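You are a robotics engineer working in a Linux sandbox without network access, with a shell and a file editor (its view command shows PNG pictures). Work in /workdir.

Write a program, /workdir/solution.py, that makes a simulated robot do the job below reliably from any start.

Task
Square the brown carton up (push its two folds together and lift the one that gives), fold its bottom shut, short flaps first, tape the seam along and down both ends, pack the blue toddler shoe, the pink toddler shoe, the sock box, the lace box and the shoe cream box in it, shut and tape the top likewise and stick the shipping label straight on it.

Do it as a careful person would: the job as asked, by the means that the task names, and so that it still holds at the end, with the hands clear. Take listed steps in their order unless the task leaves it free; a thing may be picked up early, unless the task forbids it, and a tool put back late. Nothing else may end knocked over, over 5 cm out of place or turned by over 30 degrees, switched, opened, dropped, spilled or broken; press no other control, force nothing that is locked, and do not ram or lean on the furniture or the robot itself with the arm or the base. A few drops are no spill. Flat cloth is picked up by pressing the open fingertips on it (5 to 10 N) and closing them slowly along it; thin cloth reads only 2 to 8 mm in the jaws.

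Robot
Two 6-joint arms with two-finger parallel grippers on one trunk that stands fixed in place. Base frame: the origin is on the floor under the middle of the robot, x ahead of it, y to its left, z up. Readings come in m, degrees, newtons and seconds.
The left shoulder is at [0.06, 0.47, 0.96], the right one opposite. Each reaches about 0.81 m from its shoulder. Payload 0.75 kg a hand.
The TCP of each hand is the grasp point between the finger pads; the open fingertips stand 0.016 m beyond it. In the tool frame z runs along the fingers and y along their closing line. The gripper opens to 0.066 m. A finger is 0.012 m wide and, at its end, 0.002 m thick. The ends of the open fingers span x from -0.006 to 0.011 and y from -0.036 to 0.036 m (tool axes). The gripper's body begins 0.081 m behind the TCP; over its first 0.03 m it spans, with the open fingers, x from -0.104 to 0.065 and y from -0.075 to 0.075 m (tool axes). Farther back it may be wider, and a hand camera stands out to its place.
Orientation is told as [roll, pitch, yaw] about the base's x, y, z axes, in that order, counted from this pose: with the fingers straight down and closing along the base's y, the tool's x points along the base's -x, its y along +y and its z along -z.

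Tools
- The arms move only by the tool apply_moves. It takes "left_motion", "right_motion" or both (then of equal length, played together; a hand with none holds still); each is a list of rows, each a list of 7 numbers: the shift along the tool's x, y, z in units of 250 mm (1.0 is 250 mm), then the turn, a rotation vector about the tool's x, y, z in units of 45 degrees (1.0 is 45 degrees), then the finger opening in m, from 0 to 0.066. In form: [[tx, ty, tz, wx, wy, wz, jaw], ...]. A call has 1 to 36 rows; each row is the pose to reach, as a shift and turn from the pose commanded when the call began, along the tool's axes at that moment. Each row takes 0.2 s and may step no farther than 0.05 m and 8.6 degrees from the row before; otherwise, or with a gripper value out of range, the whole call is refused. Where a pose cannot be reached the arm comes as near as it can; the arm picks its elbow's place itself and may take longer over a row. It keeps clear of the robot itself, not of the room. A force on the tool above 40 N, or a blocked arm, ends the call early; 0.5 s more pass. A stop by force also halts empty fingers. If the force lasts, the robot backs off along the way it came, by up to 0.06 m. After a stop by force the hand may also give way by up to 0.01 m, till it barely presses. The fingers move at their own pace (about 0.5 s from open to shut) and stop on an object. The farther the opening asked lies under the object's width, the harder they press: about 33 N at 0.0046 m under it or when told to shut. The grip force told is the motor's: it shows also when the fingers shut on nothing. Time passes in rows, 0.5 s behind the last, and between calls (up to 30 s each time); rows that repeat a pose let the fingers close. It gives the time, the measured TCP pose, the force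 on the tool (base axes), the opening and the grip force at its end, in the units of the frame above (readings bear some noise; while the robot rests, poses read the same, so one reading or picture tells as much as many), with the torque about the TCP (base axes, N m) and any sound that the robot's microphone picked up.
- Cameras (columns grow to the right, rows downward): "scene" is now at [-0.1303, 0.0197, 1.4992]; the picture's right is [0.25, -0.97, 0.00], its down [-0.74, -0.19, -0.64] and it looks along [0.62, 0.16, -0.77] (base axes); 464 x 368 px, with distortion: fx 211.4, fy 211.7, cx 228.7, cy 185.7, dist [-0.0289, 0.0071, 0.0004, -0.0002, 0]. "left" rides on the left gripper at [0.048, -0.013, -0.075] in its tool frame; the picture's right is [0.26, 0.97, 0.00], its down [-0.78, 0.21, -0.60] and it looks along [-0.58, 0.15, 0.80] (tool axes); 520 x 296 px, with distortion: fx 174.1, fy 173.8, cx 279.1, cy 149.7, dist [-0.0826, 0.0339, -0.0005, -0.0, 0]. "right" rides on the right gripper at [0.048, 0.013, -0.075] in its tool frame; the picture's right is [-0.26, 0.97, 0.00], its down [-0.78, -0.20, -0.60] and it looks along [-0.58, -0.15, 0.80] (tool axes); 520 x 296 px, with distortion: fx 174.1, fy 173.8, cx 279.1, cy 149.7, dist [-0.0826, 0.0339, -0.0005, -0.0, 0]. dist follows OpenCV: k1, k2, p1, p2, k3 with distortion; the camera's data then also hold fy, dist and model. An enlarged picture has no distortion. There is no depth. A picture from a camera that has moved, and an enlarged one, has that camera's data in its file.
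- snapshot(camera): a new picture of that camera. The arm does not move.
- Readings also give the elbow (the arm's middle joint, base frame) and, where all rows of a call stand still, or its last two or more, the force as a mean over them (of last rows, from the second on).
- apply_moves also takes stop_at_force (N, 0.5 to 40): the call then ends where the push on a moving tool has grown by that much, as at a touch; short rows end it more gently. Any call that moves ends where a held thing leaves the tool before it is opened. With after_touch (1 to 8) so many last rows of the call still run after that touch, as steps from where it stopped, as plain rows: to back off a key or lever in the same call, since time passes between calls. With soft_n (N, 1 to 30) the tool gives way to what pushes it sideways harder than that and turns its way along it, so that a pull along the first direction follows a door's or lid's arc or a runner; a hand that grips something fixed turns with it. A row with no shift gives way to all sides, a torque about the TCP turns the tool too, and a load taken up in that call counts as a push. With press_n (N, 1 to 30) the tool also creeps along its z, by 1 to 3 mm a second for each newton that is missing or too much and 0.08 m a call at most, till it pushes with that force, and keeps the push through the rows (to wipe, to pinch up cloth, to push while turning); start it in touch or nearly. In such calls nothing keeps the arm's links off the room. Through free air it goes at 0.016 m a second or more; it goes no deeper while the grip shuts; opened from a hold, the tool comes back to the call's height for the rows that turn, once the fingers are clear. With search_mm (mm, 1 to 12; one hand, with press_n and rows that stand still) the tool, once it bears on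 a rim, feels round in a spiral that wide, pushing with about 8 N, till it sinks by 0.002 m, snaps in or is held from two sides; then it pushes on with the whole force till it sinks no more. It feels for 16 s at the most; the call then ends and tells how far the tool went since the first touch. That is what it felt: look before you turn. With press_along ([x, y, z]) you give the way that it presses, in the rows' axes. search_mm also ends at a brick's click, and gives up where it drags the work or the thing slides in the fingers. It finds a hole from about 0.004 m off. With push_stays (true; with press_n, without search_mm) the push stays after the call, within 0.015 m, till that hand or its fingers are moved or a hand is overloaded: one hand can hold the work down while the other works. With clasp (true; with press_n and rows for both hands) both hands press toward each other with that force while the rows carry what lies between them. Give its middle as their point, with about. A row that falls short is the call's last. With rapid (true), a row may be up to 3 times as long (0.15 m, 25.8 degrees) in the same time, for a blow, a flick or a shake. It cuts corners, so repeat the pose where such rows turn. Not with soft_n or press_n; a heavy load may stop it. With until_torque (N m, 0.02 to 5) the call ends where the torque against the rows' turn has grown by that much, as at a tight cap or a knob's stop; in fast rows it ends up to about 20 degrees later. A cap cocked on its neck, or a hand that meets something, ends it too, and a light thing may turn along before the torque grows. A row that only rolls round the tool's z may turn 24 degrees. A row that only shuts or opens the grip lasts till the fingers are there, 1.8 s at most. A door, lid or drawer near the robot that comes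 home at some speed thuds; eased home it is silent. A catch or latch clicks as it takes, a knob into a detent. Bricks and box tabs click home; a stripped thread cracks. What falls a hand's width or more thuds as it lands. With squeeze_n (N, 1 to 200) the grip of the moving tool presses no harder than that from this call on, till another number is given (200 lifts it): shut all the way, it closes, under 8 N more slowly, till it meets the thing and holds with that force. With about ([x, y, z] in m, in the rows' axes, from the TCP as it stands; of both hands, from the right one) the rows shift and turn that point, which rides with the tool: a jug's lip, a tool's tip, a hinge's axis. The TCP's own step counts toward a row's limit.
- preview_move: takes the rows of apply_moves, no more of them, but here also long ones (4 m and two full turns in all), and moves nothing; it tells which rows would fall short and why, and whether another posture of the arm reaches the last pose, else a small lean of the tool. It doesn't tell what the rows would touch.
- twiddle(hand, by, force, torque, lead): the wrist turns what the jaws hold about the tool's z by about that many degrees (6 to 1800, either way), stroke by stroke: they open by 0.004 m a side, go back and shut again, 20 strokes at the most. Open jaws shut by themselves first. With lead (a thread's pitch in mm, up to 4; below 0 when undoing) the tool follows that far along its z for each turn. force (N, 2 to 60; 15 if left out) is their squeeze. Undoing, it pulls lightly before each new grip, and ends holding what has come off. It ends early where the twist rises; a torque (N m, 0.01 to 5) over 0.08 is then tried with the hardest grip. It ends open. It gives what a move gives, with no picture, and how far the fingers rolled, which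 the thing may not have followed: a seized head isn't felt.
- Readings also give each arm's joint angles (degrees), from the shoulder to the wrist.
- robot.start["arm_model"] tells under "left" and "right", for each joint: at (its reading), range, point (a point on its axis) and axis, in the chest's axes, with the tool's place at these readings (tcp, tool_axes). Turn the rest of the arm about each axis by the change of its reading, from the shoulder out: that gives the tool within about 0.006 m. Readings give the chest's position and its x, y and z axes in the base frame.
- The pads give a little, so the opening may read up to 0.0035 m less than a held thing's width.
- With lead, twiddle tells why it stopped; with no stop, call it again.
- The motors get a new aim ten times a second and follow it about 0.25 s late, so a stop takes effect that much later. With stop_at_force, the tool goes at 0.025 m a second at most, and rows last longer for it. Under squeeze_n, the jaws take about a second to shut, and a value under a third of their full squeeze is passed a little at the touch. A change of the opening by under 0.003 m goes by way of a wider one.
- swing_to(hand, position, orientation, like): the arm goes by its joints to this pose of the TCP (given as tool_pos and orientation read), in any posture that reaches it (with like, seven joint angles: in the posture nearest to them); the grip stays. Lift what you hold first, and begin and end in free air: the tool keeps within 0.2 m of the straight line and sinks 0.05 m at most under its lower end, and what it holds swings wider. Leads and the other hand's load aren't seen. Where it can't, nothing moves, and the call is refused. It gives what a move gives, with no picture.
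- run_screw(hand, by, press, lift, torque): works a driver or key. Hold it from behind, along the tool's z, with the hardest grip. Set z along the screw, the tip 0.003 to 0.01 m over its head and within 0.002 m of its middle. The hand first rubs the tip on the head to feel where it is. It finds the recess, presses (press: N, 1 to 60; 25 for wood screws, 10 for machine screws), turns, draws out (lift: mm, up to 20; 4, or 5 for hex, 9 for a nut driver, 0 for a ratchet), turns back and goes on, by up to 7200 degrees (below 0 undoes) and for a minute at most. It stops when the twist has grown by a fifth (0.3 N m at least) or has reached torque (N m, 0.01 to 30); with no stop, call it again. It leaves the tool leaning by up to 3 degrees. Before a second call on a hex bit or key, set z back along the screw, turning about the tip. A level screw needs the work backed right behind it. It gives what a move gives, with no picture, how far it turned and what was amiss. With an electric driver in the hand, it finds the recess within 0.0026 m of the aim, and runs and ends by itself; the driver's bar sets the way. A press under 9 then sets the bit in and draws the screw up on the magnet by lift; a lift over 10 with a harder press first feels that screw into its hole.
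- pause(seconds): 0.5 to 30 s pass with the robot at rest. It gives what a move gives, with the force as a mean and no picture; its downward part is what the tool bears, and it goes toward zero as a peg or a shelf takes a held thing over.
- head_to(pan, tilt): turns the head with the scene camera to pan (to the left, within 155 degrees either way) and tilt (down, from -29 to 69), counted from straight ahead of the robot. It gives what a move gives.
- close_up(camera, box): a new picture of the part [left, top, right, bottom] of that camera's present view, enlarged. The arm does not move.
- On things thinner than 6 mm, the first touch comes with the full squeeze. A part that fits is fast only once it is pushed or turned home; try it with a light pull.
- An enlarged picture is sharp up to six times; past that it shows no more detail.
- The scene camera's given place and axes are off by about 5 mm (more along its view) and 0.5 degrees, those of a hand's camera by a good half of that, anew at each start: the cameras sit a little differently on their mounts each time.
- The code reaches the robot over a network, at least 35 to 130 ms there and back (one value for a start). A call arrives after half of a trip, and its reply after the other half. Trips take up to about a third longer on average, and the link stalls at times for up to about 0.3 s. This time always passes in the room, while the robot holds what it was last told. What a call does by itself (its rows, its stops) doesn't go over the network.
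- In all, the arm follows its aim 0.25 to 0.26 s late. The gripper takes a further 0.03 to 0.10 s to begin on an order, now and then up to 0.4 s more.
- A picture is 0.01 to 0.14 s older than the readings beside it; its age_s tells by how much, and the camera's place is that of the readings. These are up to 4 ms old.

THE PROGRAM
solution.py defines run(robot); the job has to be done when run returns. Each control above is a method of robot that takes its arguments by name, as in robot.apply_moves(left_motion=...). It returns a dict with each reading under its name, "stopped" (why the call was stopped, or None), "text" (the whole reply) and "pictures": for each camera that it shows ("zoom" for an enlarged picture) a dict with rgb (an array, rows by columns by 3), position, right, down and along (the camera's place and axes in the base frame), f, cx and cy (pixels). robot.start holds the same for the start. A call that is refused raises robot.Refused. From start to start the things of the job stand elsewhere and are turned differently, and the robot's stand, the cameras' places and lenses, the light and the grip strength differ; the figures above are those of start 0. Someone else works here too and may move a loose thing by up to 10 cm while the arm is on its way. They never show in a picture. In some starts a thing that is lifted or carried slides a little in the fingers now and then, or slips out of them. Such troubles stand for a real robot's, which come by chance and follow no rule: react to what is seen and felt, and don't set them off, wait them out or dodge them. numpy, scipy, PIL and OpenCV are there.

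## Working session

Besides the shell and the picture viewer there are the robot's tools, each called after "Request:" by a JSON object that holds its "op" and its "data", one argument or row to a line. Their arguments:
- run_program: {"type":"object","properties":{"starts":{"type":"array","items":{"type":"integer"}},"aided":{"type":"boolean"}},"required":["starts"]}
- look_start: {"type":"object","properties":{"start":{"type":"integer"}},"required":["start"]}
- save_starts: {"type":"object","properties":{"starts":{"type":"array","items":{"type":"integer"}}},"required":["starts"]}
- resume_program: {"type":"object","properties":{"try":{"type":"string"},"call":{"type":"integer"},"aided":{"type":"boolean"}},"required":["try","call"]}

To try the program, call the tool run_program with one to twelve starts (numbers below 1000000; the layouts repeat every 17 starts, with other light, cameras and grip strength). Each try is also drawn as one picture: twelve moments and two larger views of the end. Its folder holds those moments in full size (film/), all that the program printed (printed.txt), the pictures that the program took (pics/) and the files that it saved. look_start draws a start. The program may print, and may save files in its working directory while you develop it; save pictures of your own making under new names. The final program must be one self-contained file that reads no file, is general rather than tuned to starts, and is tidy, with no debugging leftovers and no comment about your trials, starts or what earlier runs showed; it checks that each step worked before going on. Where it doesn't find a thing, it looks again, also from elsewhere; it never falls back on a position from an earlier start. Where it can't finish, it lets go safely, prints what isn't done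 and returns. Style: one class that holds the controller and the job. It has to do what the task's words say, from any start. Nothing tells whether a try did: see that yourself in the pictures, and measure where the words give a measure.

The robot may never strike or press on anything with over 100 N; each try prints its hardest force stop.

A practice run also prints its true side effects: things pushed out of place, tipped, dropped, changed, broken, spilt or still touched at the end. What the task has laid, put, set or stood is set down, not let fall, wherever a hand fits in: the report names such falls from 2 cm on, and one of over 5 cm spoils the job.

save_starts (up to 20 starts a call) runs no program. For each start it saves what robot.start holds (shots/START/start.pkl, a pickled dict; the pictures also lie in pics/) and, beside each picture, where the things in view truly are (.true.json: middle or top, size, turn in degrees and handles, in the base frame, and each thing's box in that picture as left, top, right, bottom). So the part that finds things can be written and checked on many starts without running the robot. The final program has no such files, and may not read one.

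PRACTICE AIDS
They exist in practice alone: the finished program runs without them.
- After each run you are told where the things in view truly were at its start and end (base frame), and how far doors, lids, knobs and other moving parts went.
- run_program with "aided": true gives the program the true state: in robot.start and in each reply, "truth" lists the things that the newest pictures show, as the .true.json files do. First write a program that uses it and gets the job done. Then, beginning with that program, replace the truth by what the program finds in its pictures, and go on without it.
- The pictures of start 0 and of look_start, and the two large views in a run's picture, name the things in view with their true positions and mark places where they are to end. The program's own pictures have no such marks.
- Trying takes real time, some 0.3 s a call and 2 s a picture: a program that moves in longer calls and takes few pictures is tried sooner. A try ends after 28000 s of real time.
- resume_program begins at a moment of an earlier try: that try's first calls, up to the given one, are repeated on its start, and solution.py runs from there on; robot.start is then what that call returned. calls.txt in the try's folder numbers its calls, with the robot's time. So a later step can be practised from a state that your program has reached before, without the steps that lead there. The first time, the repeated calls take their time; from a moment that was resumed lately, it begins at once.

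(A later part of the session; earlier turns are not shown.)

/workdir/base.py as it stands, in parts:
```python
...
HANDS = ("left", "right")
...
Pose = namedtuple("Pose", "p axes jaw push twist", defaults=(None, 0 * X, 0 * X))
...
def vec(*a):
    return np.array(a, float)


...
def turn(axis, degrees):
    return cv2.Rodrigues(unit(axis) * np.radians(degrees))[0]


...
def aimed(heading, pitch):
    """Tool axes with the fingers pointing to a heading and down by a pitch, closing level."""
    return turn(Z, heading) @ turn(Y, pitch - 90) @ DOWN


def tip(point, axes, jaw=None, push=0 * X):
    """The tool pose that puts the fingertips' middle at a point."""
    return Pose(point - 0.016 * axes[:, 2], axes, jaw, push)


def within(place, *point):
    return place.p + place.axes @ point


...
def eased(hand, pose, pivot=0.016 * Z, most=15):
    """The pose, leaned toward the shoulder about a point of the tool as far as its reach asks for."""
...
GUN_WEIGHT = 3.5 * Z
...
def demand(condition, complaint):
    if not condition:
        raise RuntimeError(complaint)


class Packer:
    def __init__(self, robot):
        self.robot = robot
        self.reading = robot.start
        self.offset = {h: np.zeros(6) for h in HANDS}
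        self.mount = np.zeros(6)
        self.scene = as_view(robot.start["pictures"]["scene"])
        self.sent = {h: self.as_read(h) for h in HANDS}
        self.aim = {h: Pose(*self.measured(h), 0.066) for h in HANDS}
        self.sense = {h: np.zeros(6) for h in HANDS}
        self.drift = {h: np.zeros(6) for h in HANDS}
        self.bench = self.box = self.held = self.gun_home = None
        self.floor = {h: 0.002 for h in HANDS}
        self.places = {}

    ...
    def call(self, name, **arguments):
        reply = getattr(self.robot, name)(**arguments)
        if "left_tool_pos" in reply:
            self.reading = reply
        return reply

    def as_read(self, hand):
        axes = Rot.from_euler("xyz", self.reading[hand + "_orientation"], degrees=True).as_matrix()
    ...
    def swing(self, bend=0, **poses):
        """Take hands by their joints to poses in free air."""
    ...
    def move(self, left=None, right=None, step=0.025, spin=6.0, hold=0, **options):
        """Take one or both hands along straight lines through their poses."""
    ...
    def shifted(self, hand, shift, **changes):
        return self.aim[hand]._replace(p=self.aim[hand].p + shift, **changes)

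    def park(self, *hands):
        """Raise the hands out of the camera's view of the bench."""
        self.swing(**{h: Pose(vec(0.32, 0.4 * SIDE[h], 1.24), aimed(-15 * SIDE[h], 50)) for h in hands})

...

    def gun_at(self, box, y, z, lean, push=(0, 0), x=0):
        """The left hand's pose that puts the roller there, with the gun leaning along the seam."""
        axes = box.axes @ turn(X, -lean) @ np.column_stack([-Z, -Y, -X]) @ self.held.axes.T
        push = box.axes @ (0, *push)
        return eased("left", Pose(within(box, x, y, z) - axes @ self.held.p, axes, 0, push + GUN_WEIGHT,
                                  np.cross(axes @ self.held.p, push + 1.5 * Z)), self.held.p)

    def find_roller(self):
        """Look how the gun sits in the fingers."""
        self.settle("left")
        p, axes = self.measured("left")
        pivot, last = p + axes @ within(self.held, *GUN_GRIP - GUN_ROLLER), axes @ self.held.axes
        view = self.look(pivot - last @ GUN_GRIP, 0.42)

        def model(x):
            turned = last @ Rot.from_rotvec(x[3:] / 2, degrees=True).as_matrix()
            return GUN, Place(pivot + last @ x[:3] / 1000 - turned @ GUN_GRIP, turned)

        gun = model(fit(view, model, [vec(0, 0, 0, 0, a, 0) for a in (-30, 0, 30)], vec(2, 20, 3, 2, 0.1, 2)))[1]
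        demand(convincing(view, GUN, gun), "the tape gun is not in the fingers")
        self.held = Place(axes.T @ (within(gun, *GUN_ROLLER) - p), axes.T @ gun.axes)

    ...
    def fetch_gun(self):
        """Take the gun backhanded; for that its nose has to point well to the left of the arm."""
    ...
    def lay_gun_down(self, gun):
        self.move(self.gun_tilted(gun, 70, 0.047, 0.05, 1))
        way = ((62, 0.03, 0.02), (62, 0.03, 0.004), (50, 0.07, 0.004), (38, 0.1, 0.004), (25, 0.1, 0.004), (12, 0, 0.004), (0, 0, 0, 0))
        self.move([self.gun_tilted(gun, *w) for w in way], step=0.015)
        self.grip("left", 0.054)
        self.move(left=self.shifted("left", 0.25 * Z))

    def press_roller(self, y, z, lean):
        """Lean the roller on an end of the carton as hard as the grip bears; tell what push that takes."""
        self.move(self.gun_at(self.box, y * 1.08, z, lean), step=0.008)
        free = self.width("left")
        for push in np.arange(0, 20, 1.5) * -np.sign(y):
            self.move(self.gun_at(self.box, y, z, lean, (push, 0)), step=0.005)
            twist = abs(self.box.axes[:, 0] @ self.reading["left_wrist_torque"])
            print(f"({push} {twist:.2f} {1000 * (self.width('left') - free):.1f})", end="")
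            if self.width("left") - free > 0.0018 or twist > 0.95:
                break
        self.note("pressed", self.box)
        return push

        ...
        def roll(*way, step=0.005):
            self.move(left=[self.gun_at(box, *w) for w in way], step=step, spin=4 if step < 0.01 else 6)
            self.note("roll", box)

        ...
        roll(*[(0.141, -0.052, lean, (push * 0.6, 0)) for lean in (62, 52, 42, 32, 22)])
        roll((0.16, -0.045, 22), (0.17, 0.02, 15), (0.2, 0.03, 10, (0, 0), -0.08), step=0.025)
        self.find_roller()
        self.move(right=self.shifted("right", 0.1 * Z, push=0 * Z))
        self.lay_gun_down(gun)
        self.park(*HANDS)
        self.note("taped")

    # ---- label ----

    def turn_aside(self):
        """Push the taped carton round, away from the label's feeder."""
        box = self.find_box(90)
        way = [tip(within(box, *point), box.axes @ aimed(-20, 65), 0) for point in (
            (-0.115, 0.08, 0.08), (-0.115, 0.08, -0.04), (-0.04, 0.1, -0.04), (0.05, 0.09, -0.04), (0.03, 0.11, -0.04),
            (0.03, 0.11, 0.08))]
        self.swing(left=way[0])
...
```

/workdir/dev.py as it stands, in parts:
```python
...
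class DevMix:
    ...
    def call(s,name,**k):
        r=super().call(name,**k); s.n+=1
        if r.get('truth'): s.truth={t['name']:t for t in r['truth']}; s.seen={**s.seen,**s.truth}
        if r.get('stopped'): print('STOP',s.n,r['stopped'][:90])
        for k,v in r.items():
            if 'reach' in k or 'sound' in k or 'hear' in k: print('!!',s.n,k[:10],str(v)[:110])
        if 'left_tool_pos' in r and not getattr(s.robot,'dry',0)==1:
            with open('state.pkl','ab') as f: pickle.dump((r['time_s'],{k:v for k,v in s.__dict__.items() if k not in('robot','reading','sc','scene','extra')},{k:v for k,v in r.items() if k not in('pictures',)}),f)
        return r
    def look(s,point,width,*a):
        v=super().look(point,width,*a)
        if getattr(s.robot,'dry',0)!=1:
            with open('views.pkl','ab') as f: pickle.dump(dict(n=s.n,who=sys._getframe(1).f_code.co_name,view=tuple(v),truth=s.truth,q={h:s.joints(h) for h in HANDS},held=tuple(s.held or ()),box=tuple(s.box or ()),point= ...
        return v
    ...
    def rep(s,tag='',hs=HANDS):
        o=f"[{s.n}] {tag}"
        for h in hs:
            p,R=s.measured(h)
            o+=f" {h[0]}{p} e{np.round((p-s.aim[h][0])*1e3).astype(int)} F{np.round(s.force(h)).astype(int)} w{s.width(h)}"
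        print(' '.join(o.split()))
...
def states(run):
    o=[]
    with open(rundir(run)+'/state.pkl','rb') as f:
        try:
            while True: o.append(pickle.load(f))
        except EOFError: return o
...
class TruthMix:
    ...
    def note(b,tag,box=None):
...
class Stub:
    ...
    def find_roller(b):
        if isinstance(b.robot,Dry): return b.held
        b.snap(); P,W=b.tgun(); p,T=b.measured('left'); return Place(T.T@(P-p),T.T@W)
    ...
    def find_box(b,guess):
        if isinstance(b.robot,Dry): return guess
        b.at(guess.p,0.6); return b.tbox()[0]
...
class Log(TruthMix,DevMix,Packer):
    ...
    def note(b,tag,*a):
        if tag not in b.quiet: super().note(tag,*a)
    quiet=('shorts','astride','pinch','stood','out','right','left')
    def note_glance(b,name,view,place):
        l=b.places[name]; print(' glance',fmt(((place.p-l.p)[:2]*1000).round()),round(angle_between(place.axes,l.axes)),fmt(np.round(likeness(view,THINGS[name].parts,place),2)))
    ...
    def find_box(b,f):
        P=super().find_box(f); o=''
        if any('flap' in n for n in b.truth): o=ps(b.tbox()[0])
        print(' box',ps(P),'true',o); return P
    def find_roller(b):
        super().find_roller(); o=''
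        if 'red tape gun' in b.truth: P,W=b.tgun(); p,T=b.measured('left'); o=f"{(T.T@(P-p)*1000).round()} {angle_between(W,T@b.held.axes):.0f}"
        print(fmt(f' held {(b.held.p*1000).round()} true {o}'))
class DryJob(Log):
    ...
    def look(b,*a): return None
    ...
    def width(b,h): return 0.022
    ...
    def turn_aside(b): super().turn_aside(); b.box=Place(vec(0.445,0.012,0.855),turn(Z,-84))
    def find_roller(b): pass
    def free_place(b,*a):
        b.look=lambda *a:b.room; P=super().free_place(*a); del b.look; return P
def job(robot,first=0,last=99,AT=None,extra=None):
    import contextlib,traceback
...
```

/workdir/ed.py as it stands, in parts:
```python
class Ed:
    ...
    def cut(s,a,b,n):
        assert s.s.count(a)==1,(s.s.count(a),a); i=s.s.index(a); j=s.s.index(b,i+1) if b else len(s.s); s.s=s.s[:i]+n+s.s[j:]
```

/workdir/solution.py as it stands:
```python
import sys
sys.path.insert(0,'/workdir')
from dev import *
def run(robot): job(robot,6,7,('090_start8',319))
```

```bash
cd /workdir; nproc; free -g; ls runs | tail -5; ls runs/091_start8 runs/091_start8/film; ls runs/091_start8/pics | tail -50
```

```text
2
               total        used        free      shared  buff/cache   available
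Mem:               3           0           3           0           0           3
Swap:              0           0           0
089_start8
090_start1
090_start13
090_start8
091_start8
runs/091_start8:
calls.txt
film
film.png
log.txt
pics
printed.txt
solution.py
state.pkl
views.pkl

runs/091_start8/film:
00_0s.png
01_23s.png
02_75s.png
03_102s.png
04_140s.png
05_213s.png
06_270s.png
07_377s.png
08_469s.png
09_582s.png
10_748s.png
11_825s.png
390_zoom.json
390_zoom.png
395_scene.json
395_scene.png
396_zoom.json
396_zoom.png
398_zoom.json
398_zoom.png
399_zoom.json
399_zoom.png
401_zoom.json
401_zoom.png
403_zoom.json
403_zoom.png
405_zoom.json
405_zoom.png
414_zoom.json
414_zoom.png
416_zoom.json
416_zoom.png
418_zoom.json
418_zoom.png
420_zoom.json
420_zoom.png
425_zoom.json
425_zoom.png
428_zoom.json
428_zoom.png
430_zoom.json
430_zoom.png
439_zoom.json
439_zoom.png
441_zoom.json
441_zoom.png
444_zoom.json
444_zoom.png
447_zoom.json
447_zoom.png
449_zoom.json
449_zoom.png
457_zoom.json
457_zoom.png
458_zoom.json
458_zoom.png
469_zoom.json
469_zoom.png
471_zoom.json
471_zoom.png
475_zoom.json
475_zoom.png
```

```bash
cd /workdir && ./lg 91 60 | sed 's/roll box\[.*b[0-9]* L/L/'; cat zs.py; ls runs/091_start8/pics/*zoom.png | wc -l; cat runs/091_start8/printed.txt; tail -3 runs/091_start8/calls.txt
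```

```text
091_start8
== 6 tape @320
 glance [-4 -2] 1 [0.71 0.08]
 glance [-1 2] 3 [0.73 0.05]
[351] L e[-1 -4 0] F[-2 -1 -6] w22 roller[-67 201 29] lean11 side-0 inhand[155 30 115] M0.08 w21.8
held [150 30 119] true [155 30 115] 1
 box [354 93] -44 true [346 94] -43
[356] roll L e[-0 -2 3] F[0 0 -2] w22 roller[-70 226 64] lean-31 side0 inhand[152 30 116] M-0.10 w21.8
held [144 33 123] true [152 29 116] 3
[360] roll L e[0 -2 -5] F[6 -6 -2] w22 roller[-14 -159 -52] lean-8 side-3 inhand[158 28 111] M0.05 w21.8
(0.0 0.05 0.0)(1.5 0.35 0.0)(3.0 0.63 0.3)(4.5 0.76 0.6)(6.0 0.72 1.3)(7.5 0.76 1.7)(9.0 0.92 2.0)[369] pressed L e[7 14 -3] F[5 -9 -3] w24 roller[2 -141 -60] lean-3 side-2 inhand[154 3 120]
!! 370 heard rip, rip
[371] roll L e[8 16 -2] F[-4 -2 -8] w24 roller[-9 -142 -8] lean-2 side-4 inhand[161 -2 111] M-0.83 w24.1
[373] roll L e[5 13 4] F[-6 5 -7] w23 roller[-50 -153 12] lean-6 side-8 inhand[185 -12 79] M-0.11 w22.8
!! 374 heard rip
[375] roll L e[3 4 0] F[4 -5 3] w22 roller[-4 -83 13] lean-21 side-2 inhand[155 34 115] M0.46 w22.1
!! 377 heard rip, rip, rip
!! 378 heard rip
[379] L e[-2 -3 6] F[3 -2 5] w22 roller[-13 -0 13] lean20 side-4 inhand[159 32 113] M-0.17 w21.8
!! 380 heard rip, rip, rip, rip
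[382] roll L e[0 -1 -1] F[-4 -4 -2] w22 roller[-11 103 13] lean48 side-5 inhand[160 22 116] M-0.20 w22.4
!! 383 heard rip
[384] roll L e[1 -1 3] F[-5 -6 -5] w22 roller[-1 143 4] lean76 side-3 inhand[155 34 120] M0.48 w21.8
(-0.0 0.45 0.0)(-1.5 0.58 0.0)(-3.0 0.57 0.0)!! 389 heard rip
(-4.5 0.68 0.6)(-6.0 0.69 1.7)(-7.5 0.74 1.7)(-9.0 0.82 2.0)[393] pressed L e[7 -16 -2] F[4 8 -7] w24 roller[-31 144 -33] lean68 side-16 inhand[167 63 89] M0.82 w23.8
[395] roll L e[7 -19 3] F[-1 4 -2] w24 roller[-37 145 -71] lean67 side-18 inhand[168 66 84] M0.61 w23.8
!! 396 heard snap
[398] roll L e[2 -4 9] F[4 8 1] w24 roller[-30 167 -48] lean15 side-13 inhand[168 63 86] M0.59 w23.8
[400] L e[-0 1 0] F[5 2 -2] w22 roller[-71 214 22] lean7 side2 inhand[149 40 128] M0.20 w22.1
held [144 37 131] true [148 41 127] 4
[410] taped box[349 91 939] -43 tilt0 rack91 l90 f90 L e[0 2 2] F[-1 -1 -4] w54 R e[3 -3 -4] F[0 2 2] w0
== 7 turn it upright @410
 box [357 90] -44 true [349 91] -43
[421] rolled box[365 79 1037] -45 tilt1 rack91 l-0 r-0 L e[-0 1 2] F[-6 13 0] w0 R e[6 0 -4] F[4 -17 -3] w66
[423] down box[355 20 855] -31 tilt0 rack91 l-0 r-0 L e[-0 1 8] F[-9 15 10] w0 R e[9 -1 7] F[1 -31 20] w66
 box [361 19] -32 true 
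from dev import *
# zs.py RUN[_startS] cols width a:b | i,j,k  (indices into the zoom pictures)
r=sys.argv[1]; fs=sorted(glob.glob(rundir(int(r) if r.isdigit() else r)+'/pics/*zoom.png'),key=lambda f:int(os.path.basename(f).split('_')[0]))
a=sys.argv[4]; fs=eval(f'fs[{a}]') if ':' in a else [fs[int(i)] for i in a.split(',')]
fs+=[sorted(glob.glob(os.path.dirname(fs[0])+'/../film/*'))[int(i)] for i in sys.argv[5:]]
sheet([cv2.imread(f)[...,::-1] for f in fs],int(sys.argv[2]),int(sys.argv[3]))
30
END 427
425 823.2 s apply_moves
426 824.4 s pause
427 824.5 s close_up
```

```bash
cd /workdir && export OMP_NUM_THREADS=1; ls runs/091_start8/pics/ | grep zoom.png | tr '\n' ' '; python zs.py 91 3 520 13,14,16,18,20,21,23,24,25
```

```text
363_zoom.png 367_zoom.png 368_zoom.png 374_zoom.png 382_zoom.png 383_zoom.png 390_zoom.png 396_zoom.png 398_zoom.png 399_zoom.png 401_zoom.png 403_zoom.png 405_zoom.png 414_zoom.png 416_zoom.png 418_zoom.png 420_zoom.png 425_zoom.png 428_zoom.png 430_zoom.png 439_zoom.png 441_zoom.png 444_zoom.png 447_zoom.png 449_zoom.png 457_zoom.png 458_zoom.png 469_zoom.png 471_zoom.png 475_zoom.png 
```

View /workdir/pics/a.png

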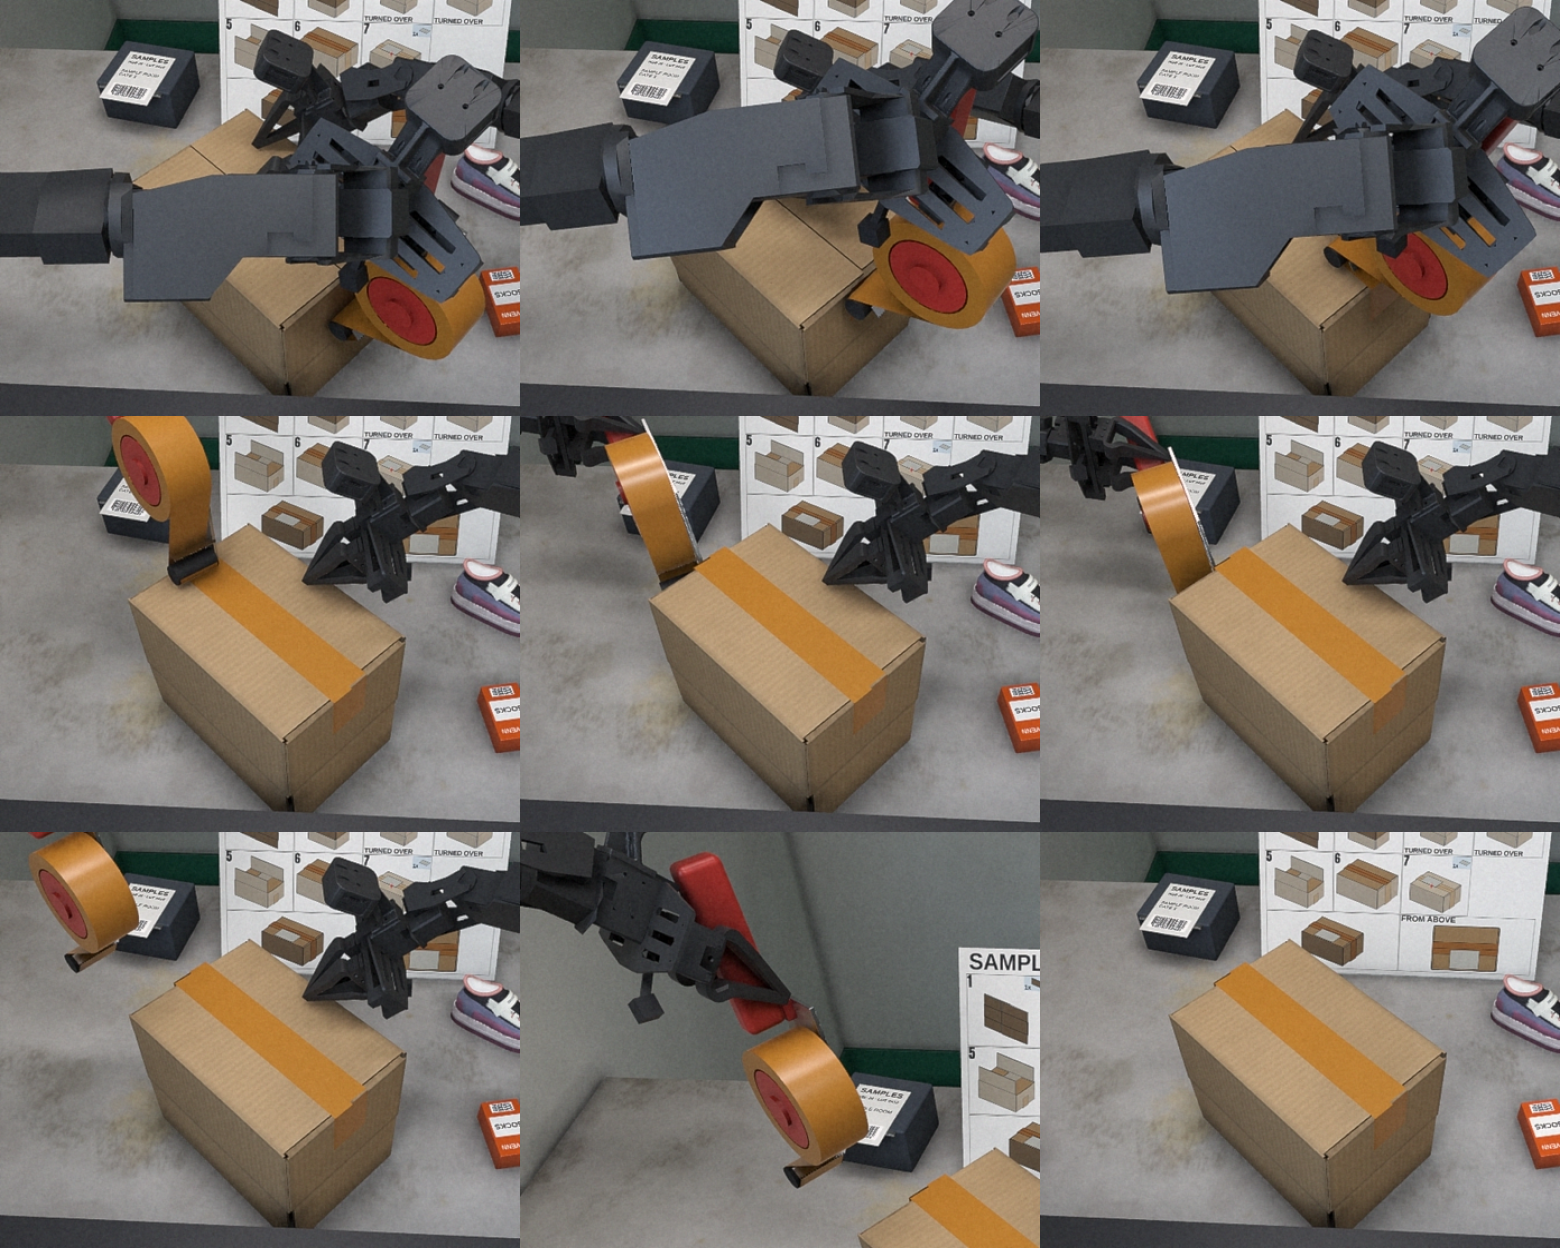

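```bash
cd /workdir && export OMP_NUM_THREADS=1; for r in 074 089 090 091; do for d in runs/${r}_*; do echo $d $(stat -c %y $d/solution.py | cut -c12-19) $(stat -c %w $d/state.pkl | cut -c12-19) $(stat -c %y $d/state.pkl | cut -c12-19) $(stat -c %y $d/film.png | cut -c12-19) $(tail -1 $d/calls.txt); done; done; grep -il "cm" runs/00[3-9]*/printed.txt; ls runs/003*/pics runs/004*/pics | head -40
```

```text
runs/074_start0 02:32:06 02:32:12 02:38:28 00:00:00 119 278.6 s close_up
runs/074_start1 02:32:05 02:32:11 02:38:08 00:00:00 116 266.8 s close_up
runs/074_start11 02:32:38 02:32:43 02:38:42 00:00:00 121 276.8 s close_up
runs/074_start13 02:32:37 02:32:42 02:38:54 00:00:00 121 299.5 s close_up
runs/074_start15 02:33:13 02:33:19 02:38:49 00:00:00 117 258.0 s close_up
runs/074_start16 02:32:37 02:32:43 02:38:43 00:00:00 122 282.6 s close_up
runs/074_start31 02:32:38 02:32:43 02:38:40 00:00:00 120 281.2 s close_up
runs/074_start4 02:32:06 02:32:12 02:38:28 00:00:00 120 276.4 s close_up
runs/074_start5 02:33:12 02:33:17 02:39:13 00:00:00 121 301.5 s close_up
runs/074_start8 02:32:06 02:32:12 02:38:26 00:00:00 119 271.6 s close_up
runs/089_start1 04:56:46 04:56:55 05:19:05 00:00:00 248 450.6 s pause
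runs/089_start13 04:56:46 04:56:56 05:19:57 00:00:00 243 479.3 s apply_moves
runs/089_start8 04:56:47 04:56:56 05:24:50 00:00:00 298 575.3 s close_up
runs/090_start1 05:37:28 05:37:33 05:47:16 00:00:00 238 453.9 s apply_moves
runs/090_start13 05:37:28 05:37:33 05:48:49 00:00:00 247 506.7 s apply_moves
runs/090_start8 05:37:28 05:37:33 05:55:26 00:00:00 352 673.8 s close_up
runs/091_start8 06:00:19 06:18:14 06:30:41 00:00:00 427 824.5 s close_up
runs/003_start0/pics:
000_left.json
000_left.png
000_right.json
000_right.png
000_scene.json
000_scene.png
001_zoom.json
001_zoom.png
002_zoom.json
002_zoom.png
003_zoom.json
003_zoom.png
004_zoom.json
004_zoom.png
005_zoom.json
005_zoom.png
006_zoom.json
006_zoom.png
007_zoom.json
007_zoom.png
008_zoom.json
008_zoom.png

runs/004_start0/pics:
000_left.json
000_left.png
000_right.json
000_right.png
000_scene.json
000_scene.png
002_left.json
002_left.png
003_zoom.json
003_zoom.png
005_zoom.json
005_zoom.png
008_zoom.json
008_zoom.png
010_zoom.json
```

```bash
cd /workdir && export OMP_NUM_THREADS=1; python zs.py 3 4 390 0:8
```

```text
(no output)
```

View /workdir/pics/a.png

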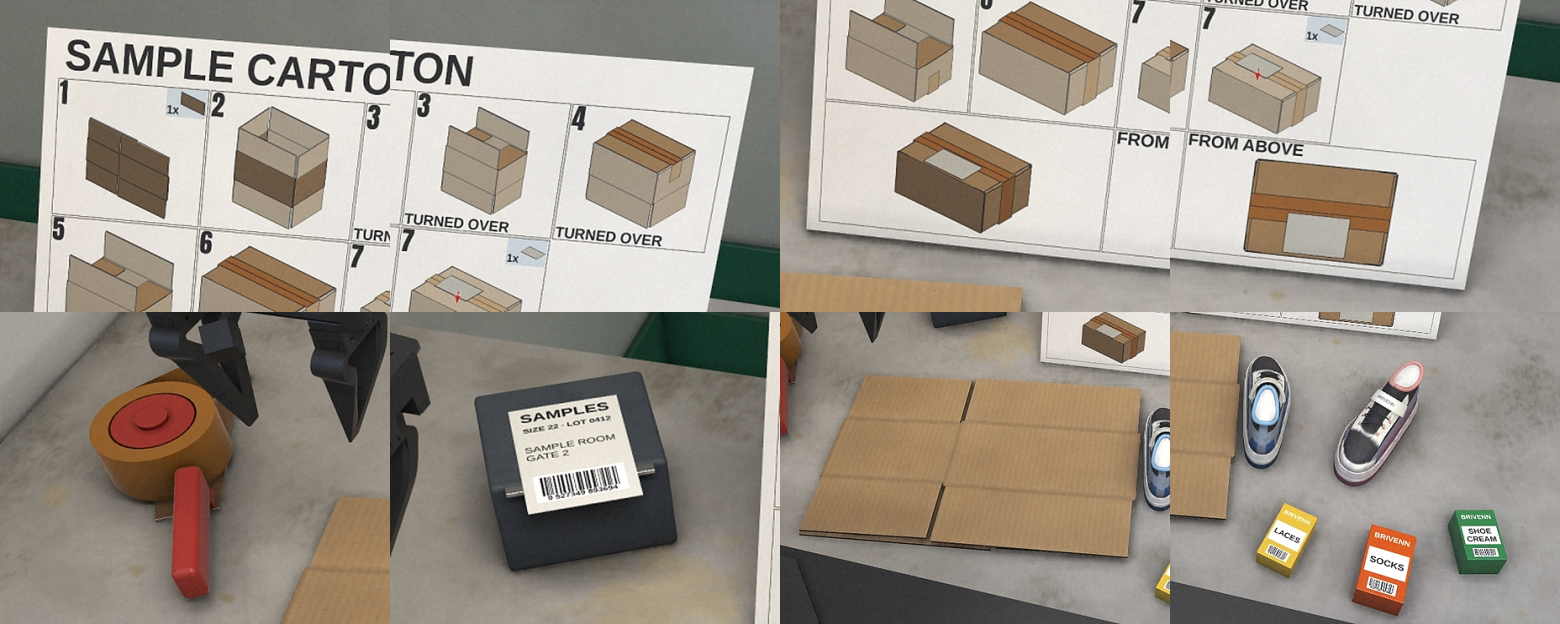

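```bash
cd /workdir && export OMP_NUM_THREADS=1; python -c "
from dev import *
s=states(91)[-1]
print(list(s[1]['seen'].keys()))
print({k:v for k,v in s[2].items() if k in('text',)})
print(s[1]['seen'].get('brown carton inside'))
"; python zs.py 91 3 520 15,19,22,26,27,28
```

```text
['blue toddler shoe', 'brown carton inside', 'pink toddler shoe', 'sock box', 'lace box', 'shoe cream box', 'shipping label', 'brown carton front bottom flap', 'brown carton left bottom flap', 'brown carton back bottom flap', 'brown carton right bottom flap', 'brown carton left wall', 'brown carton back wall', 'red tape gun', 'brown carton left top flap', 'brown carton front top flap', 'brown carton', 'brown carton back top flap', 'brown carton right wall', 'brown carton right top flap', 'label feeder', 'carton leaflet']
{'text': 'time_s: 824.4\nleft_tool_pos: [0.3166, 0.4054, 1.2366]\nleft_orientation: [-1.3, -39.0, -13.6]\nleft_wrist_force: [2.0, -1.5, 3.0]\nleft_mean force: [1.82, -0.75, 2.51]\nleft_wrist_torque: [0.0, -0.08, -0.05]\nleft_gripper_width: 0.0\nleft_finger_force: 17.7\nleft_joint angles: [12.7, -34.4, 0.0, 94.3, 2.0, 81.2, -1.1]\nleft_elbow: [-0.057, 0.4961, 1.241]\nright_tool_pos: [0.316, -0.3981, 1.2345]\nright_orientation: [3.9, -39.3, 13.0]\nright_wrist_force: [-0.1, 1.4, -1.9]\nright_mean force: [0.05, 1.26, -2.8]\nright_wrist_torque: [-0.01, -0.03, -0.07]\nright_gripper_width: 0.066\nright_finger_force: 0.1\nright_joint angles: [12.5, -34.6, 0.0, 95.0, 4.3, 80.4, -1.1]\nright_elbow: [-0.0589, -0.4959, 1.2411]\nchest position: [0.0001, 0.0001, 0.9599]\nchest axes: [[1.0, 0.0, 0.0], [0.0, 1.0, 0.0], [0.0, 0.0, 1.0]]\nhead pan, tilt: [2.9, 50.1]'}
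{'name': 'brown carton inside', 'top': [0.353, 0.019, 0.748], 'size': [0.238, 0.158], 'yaw': -121.0}
```

View /workdir/pics/a.png

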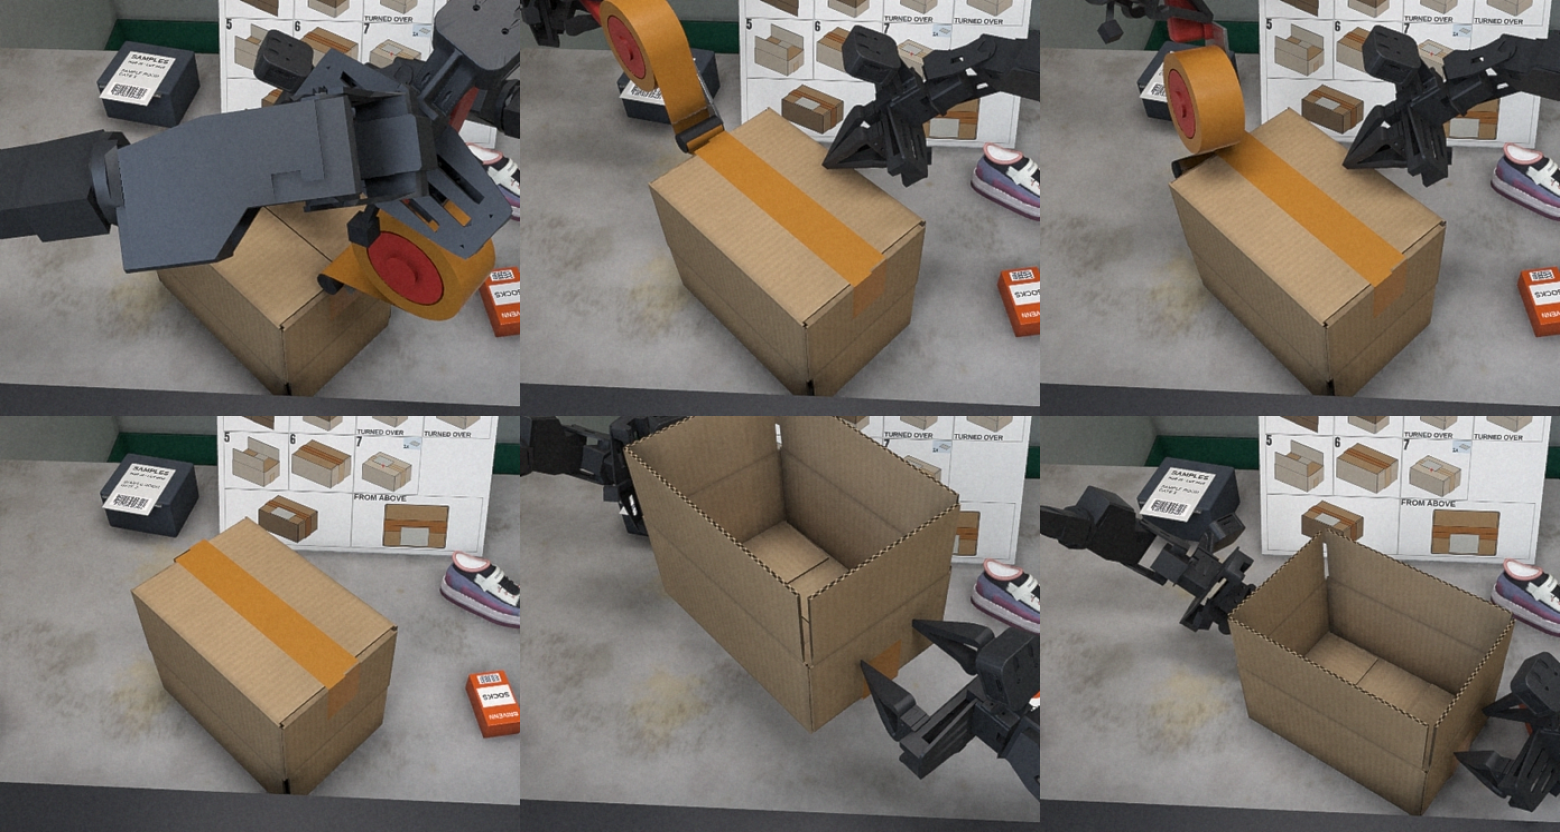

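```bash
cd /workdir && export OMP_NUM_THREADS=1; cat > /tmp/e.py <<'EOF'
import sys; sys.path.insert(0,'/workdir')
from ed import Ed
with Ed() as e:
    e.rep('''        self.bench = self.box = self.held = self.gun_home = None
''','''        self.bench = self.box = self.held = self.gun_home = None
        self.heard = ""
''')
    e.rep('''            self.reading = reply
        return reply
''','''            self.reading = reply
        self.heard += str(reply.get("heard", ""))
        return reply
''')
    e.rep('''    def gun_at(self, box, y, z, lean, push=(0, 0), x=0):
        """The left hand's pose that puts the roller there, with the gun leaning along the seam."""
        axes = box.axes @ turn(X, -lean) @ np.column_stack([-Z, -Y, -X]) @ self.held.axes.T
        push = box.axes @ (0, *push)
        return eased("left", Pose(within(box, x, y, z) - axes @ self.held.p, axes, 0, push + GUN_WEIGHT,
''','''    def gun_at(self, y, z, lean, push=(0, 0), x=0):
        """The left hand's pose that puts the roller there, with the gun leaning along the seam."""
        axes = self.box.axes @ turn(X, -lean) @ np.column_stack([-Z, -Y, -X]) @ self.held.axes.T
        push = self.box.axes @ (0, *push)
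        return eased("left", Pose(within(self.box, x, y, z) - axes @ self.held.p, axes, 0, push + GUN_WEIGHT,
''')
    e.rep("vec(2, 20, 3, 2, 0.1, 2)","vec(2, 20, 6, 2, 0.3, 2)")
    e.cut('    def press_roller(','    # ---- label ----','''    def roll(self, *way, step=0.005):
        """Take the roller along a way; tell how often tape was heard to unroll."""
        self.heard = ""
        self.move([self.gun_at(*w) for w in way], step=step, spin=4 if step < 0.01 else 6)
        return self.heard.count("rip")

    def roll_on_end(self, side, heights, lean, pry):
        """Roll over an end of the carton, pushing just so hard that the gun pries the jaws open by so much."""
        def go(z):
            return self.roll((0.141 * side, z, lean, (-side * push, 0)))

        enough, push, rips = self.width("left") + pry, -1, 0
        while push < 8 and self.width("left") < enough:
            push += 1
            rips += go(heights[0])
            self.note_push(push, enough - pry)
        self.note("pressed", self.box)
        for z in heights[1:]:
            rips += go(z)
            self.note_push(push, enough - pry)
            push += int(push < 8 and self.width("left") < enough - 0.0002) - int(self.width("left") > enough + 0.0005)
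        self.note("end", self.box)
        return rips

    def lay_strip(self):
        """Tape up the near end, along the seam and down the far end; tell whether it was heard to stick all the way."""
        self.roll((0.08, 0.07, -15, (0, 0), -0.08), (-0.11, 0.07, -15, (0, 0), -0.08), (-0.165, 0.04, -10), step=0.025)
        for pry in (0.0004, 0.0009, 0.0016):
            self.roll((-0.16, -0.01, -8), (-0.153, -0.052, -8), step=0.015)
            near = self.roll_on_end(-1, np.linspace(-0.052, 0.002, 5), -8, pry)
            if near:
                break
        demand(near, "the tape does not stick")
        push = self.aim["left"].push @ self.box.axes[:, 1]
        self.roll((-0.14, 0.013, -10, (push * 0.7, 0)), (-0.134, 0.017, -12, (push * 0.5, 0)))
        self.note("corner", self.box)
        top = self.roll((-0.122, 0.0125, -15, (2, -6)), (-0.098, 0.0125, -18, (2, -7)))
        self.note("on", self.box)
        if self.aim["right"].jaw:
            aside = tip(within(self.box, 0.062, 0, 0.02), self.box.axes @ aimed(140, 40), 0)
            self.move(right=[self.shifted("right", 0.02 * Z, push=0 * Z), aside, aside._replace(p=aside.p - 0.02 * Z, push=-18 * Z)])
        top += self.roll((-0.06, 0.0125, 0, (1, -7)), (0, 0.012, 20, (0, -7)), (0.11, 0.012, 45, (0, -7)))
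        self.note("top", self.box)
        self.roll((0.128, 0.012, 55, (0, -6)), (0.143, 0.012, 66), (0.146, 0.002, 77))
        far = self.roll_on_end(1, np.linspace(-0.004, -0.054, 5), 77, pry)
        for lean in (55, 46, 38, 30, 22):
            self.roll((0.141, -0.054, lean, (-3, 0)))
            if "snap" in self.heard:
                break
        self.note("cut", self.box)
        self.roll((0.16, -0.045, lean), (0.17, 0.02, 20), (0.2, 0.03, 10, (0, 0), -0.08), step=0.025)
        return near >= 2 and top >= 9 and far >= 2

    def tape(self):
        gun = self.fetch_gun()
        self.roll((0.2, 0.03, 10, (0, 0), -0.08), step=0.025)
        self.find_roller()
        for _ in range(1):
            self.find_box(90)
            whole = self.lay_strip()
            self.find_roller()
            if whole:
                break
        self.move(right=self.shifted("right", 0.1 * Z, push=0 * Z))
        self.lay_gun_down(gun)
        self.swing(left=tip(within(self.box, 0, 0.22, 0.02), self.box.axes @ aimed(-90, 65), 0.066))
        self.look(within(self.box, 0, 0.128, -0.04), 0.2, "left")
        self.park(*HANDS)
        self.note("taped")

''')
with Ed('dev.py') as e:
    e.rep('''    def note_glance(b,name,view,place):''','''    def note_push(b,push,free): print(f"({push} {abs(b.box.axes[:,0]@b.reading['left_wrist_torque']):.2f} {1000*(b.width('left')-free):.1f}{'r'*b.heard.count('rip')})",end='')
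    def note_glance(b,name,view,place):''')
    e.rep("""if 'reach' in k or 'sound' in k or 'hear' in k: print('!!',s.n,k[:10],str(v)[:110])""","""if 'hear' in k and set(str(v))<=set('rip, '): print('r'*str(v).count('rip'),end=' ')
            elif 'reach' in k or 'sound' in k or 'hear' in k: print('!!',s.n,k[:10],str(v)[:110])""")
    e.rep("    def find_roller(b): pass\n","    def find_roller(b): pass\n    def note_push(b,*a): pass\n    def roll(b,*a,**k): super().roll(*a,**k); return 9\n")
EOF
python /tmp/e.py && cat ed.py && cat dryall.py && time python dryall.py 8 1 5 14 | tail
```

```text
class Ed:
    def __init__(s,f='/workdir/base.py'): s.f=f; s.s=open(f).read()
    def __enter__(s): return s
    def __exit__(s,t,*a):
        if t is None: open(s.f,'w').write(s.s)
    def rep(s,a,b,n=1):
        assert s.s.count(a)==n,(s.s.count(a),a); s.s=s.s.replace(a,b)
    def cut(s,a,b,n):
        assert s.s.count(a)==1,(s.s.count(a),a); i=s.s.index(a); j=s.s.index(b,i+1) if b else len(s.s); s.s=s.s[:i]+n+s.s[j:]
from dev import *
from lay import truth
import io,contextlib,traceback
cv2.setNumThreads(1)
def one(s):
    b=DryJob(Dry(s)); T=truth(s); v=loadview(f'/workdir/shots/{s}/pics/000_scene.png'); v=sorted_out(v,bench_colour(v),uncovered(v,{})); g=search(v,THINGS['tape gun'],THINGS['tape gun'].area)
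    g.p[0]=np.clip(g.p[0],0.44,0.5); T.setdefault('red tape gun',dict(centre=g.p,yaw=heading(g))); b.T=T
    v=View(None,vec(0.45,-0.2,2),np.column_stack([-Y,-X,-Z]),500,vec(232,187)); P=at_height(v,np.indices((464,374)).T,TABLE)
    b.room=v._replace(kinds=2*((P[...,1]>g.p[1]-0.96)&(P[...,0]>(0.26 if 12<=s<=15 else 0.225))))
    o=io.StringIO()
    with contextlib.redirect_stdout(o):
        for i,(w,f,*a) in enumerate(b.steps()):
            try: f(*a)
            except Exception as e: print('ERR',w,e,[f'{x.name}:{x.lineno}' for x in traceback.extract_tb(e.__traceback__)][1:-1]); b.park(*HANDS); b.box=b.box or UPENDED
            if b.robot.ymax>g.p[1]+0.21: print('ERR wall',w,round(g.p[1]+0.235-b.robot.ymax,3))
            b.robot.ymax=0
    t=o.getvalue().replace('[0] ','')
    if not os.environ.get('V'): t='\n'.join(l for l in t.split('\n') if 'ERR' in l)+f" moves {t.count(' to ')}"
    return f'{s}: '+t
if __name__=='__main__':
    from multiprocessing import Pool
    with Pool(2) as p: print('\n'.join(p.map(one,[int(a) for a in sys.argv[1:]] or range(17))))
8:  moves 2
1:  moves 4
5:  moves 3
14:  moves 1
real	0m26.245s
user	0m50.991s
sys	0m0.172s
```

```bash
cd /workdir && cat > solution.py <<'EOF'
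import sys
sys.path.insert(0,'/workdir')
from dev import *
def run(robot):
    print(time.strftime('%T'))
    if robot.start.get('time_s',999)>100: job(robot,6,6,('090_start8',319))
EOF
```

```text
(no output)
```

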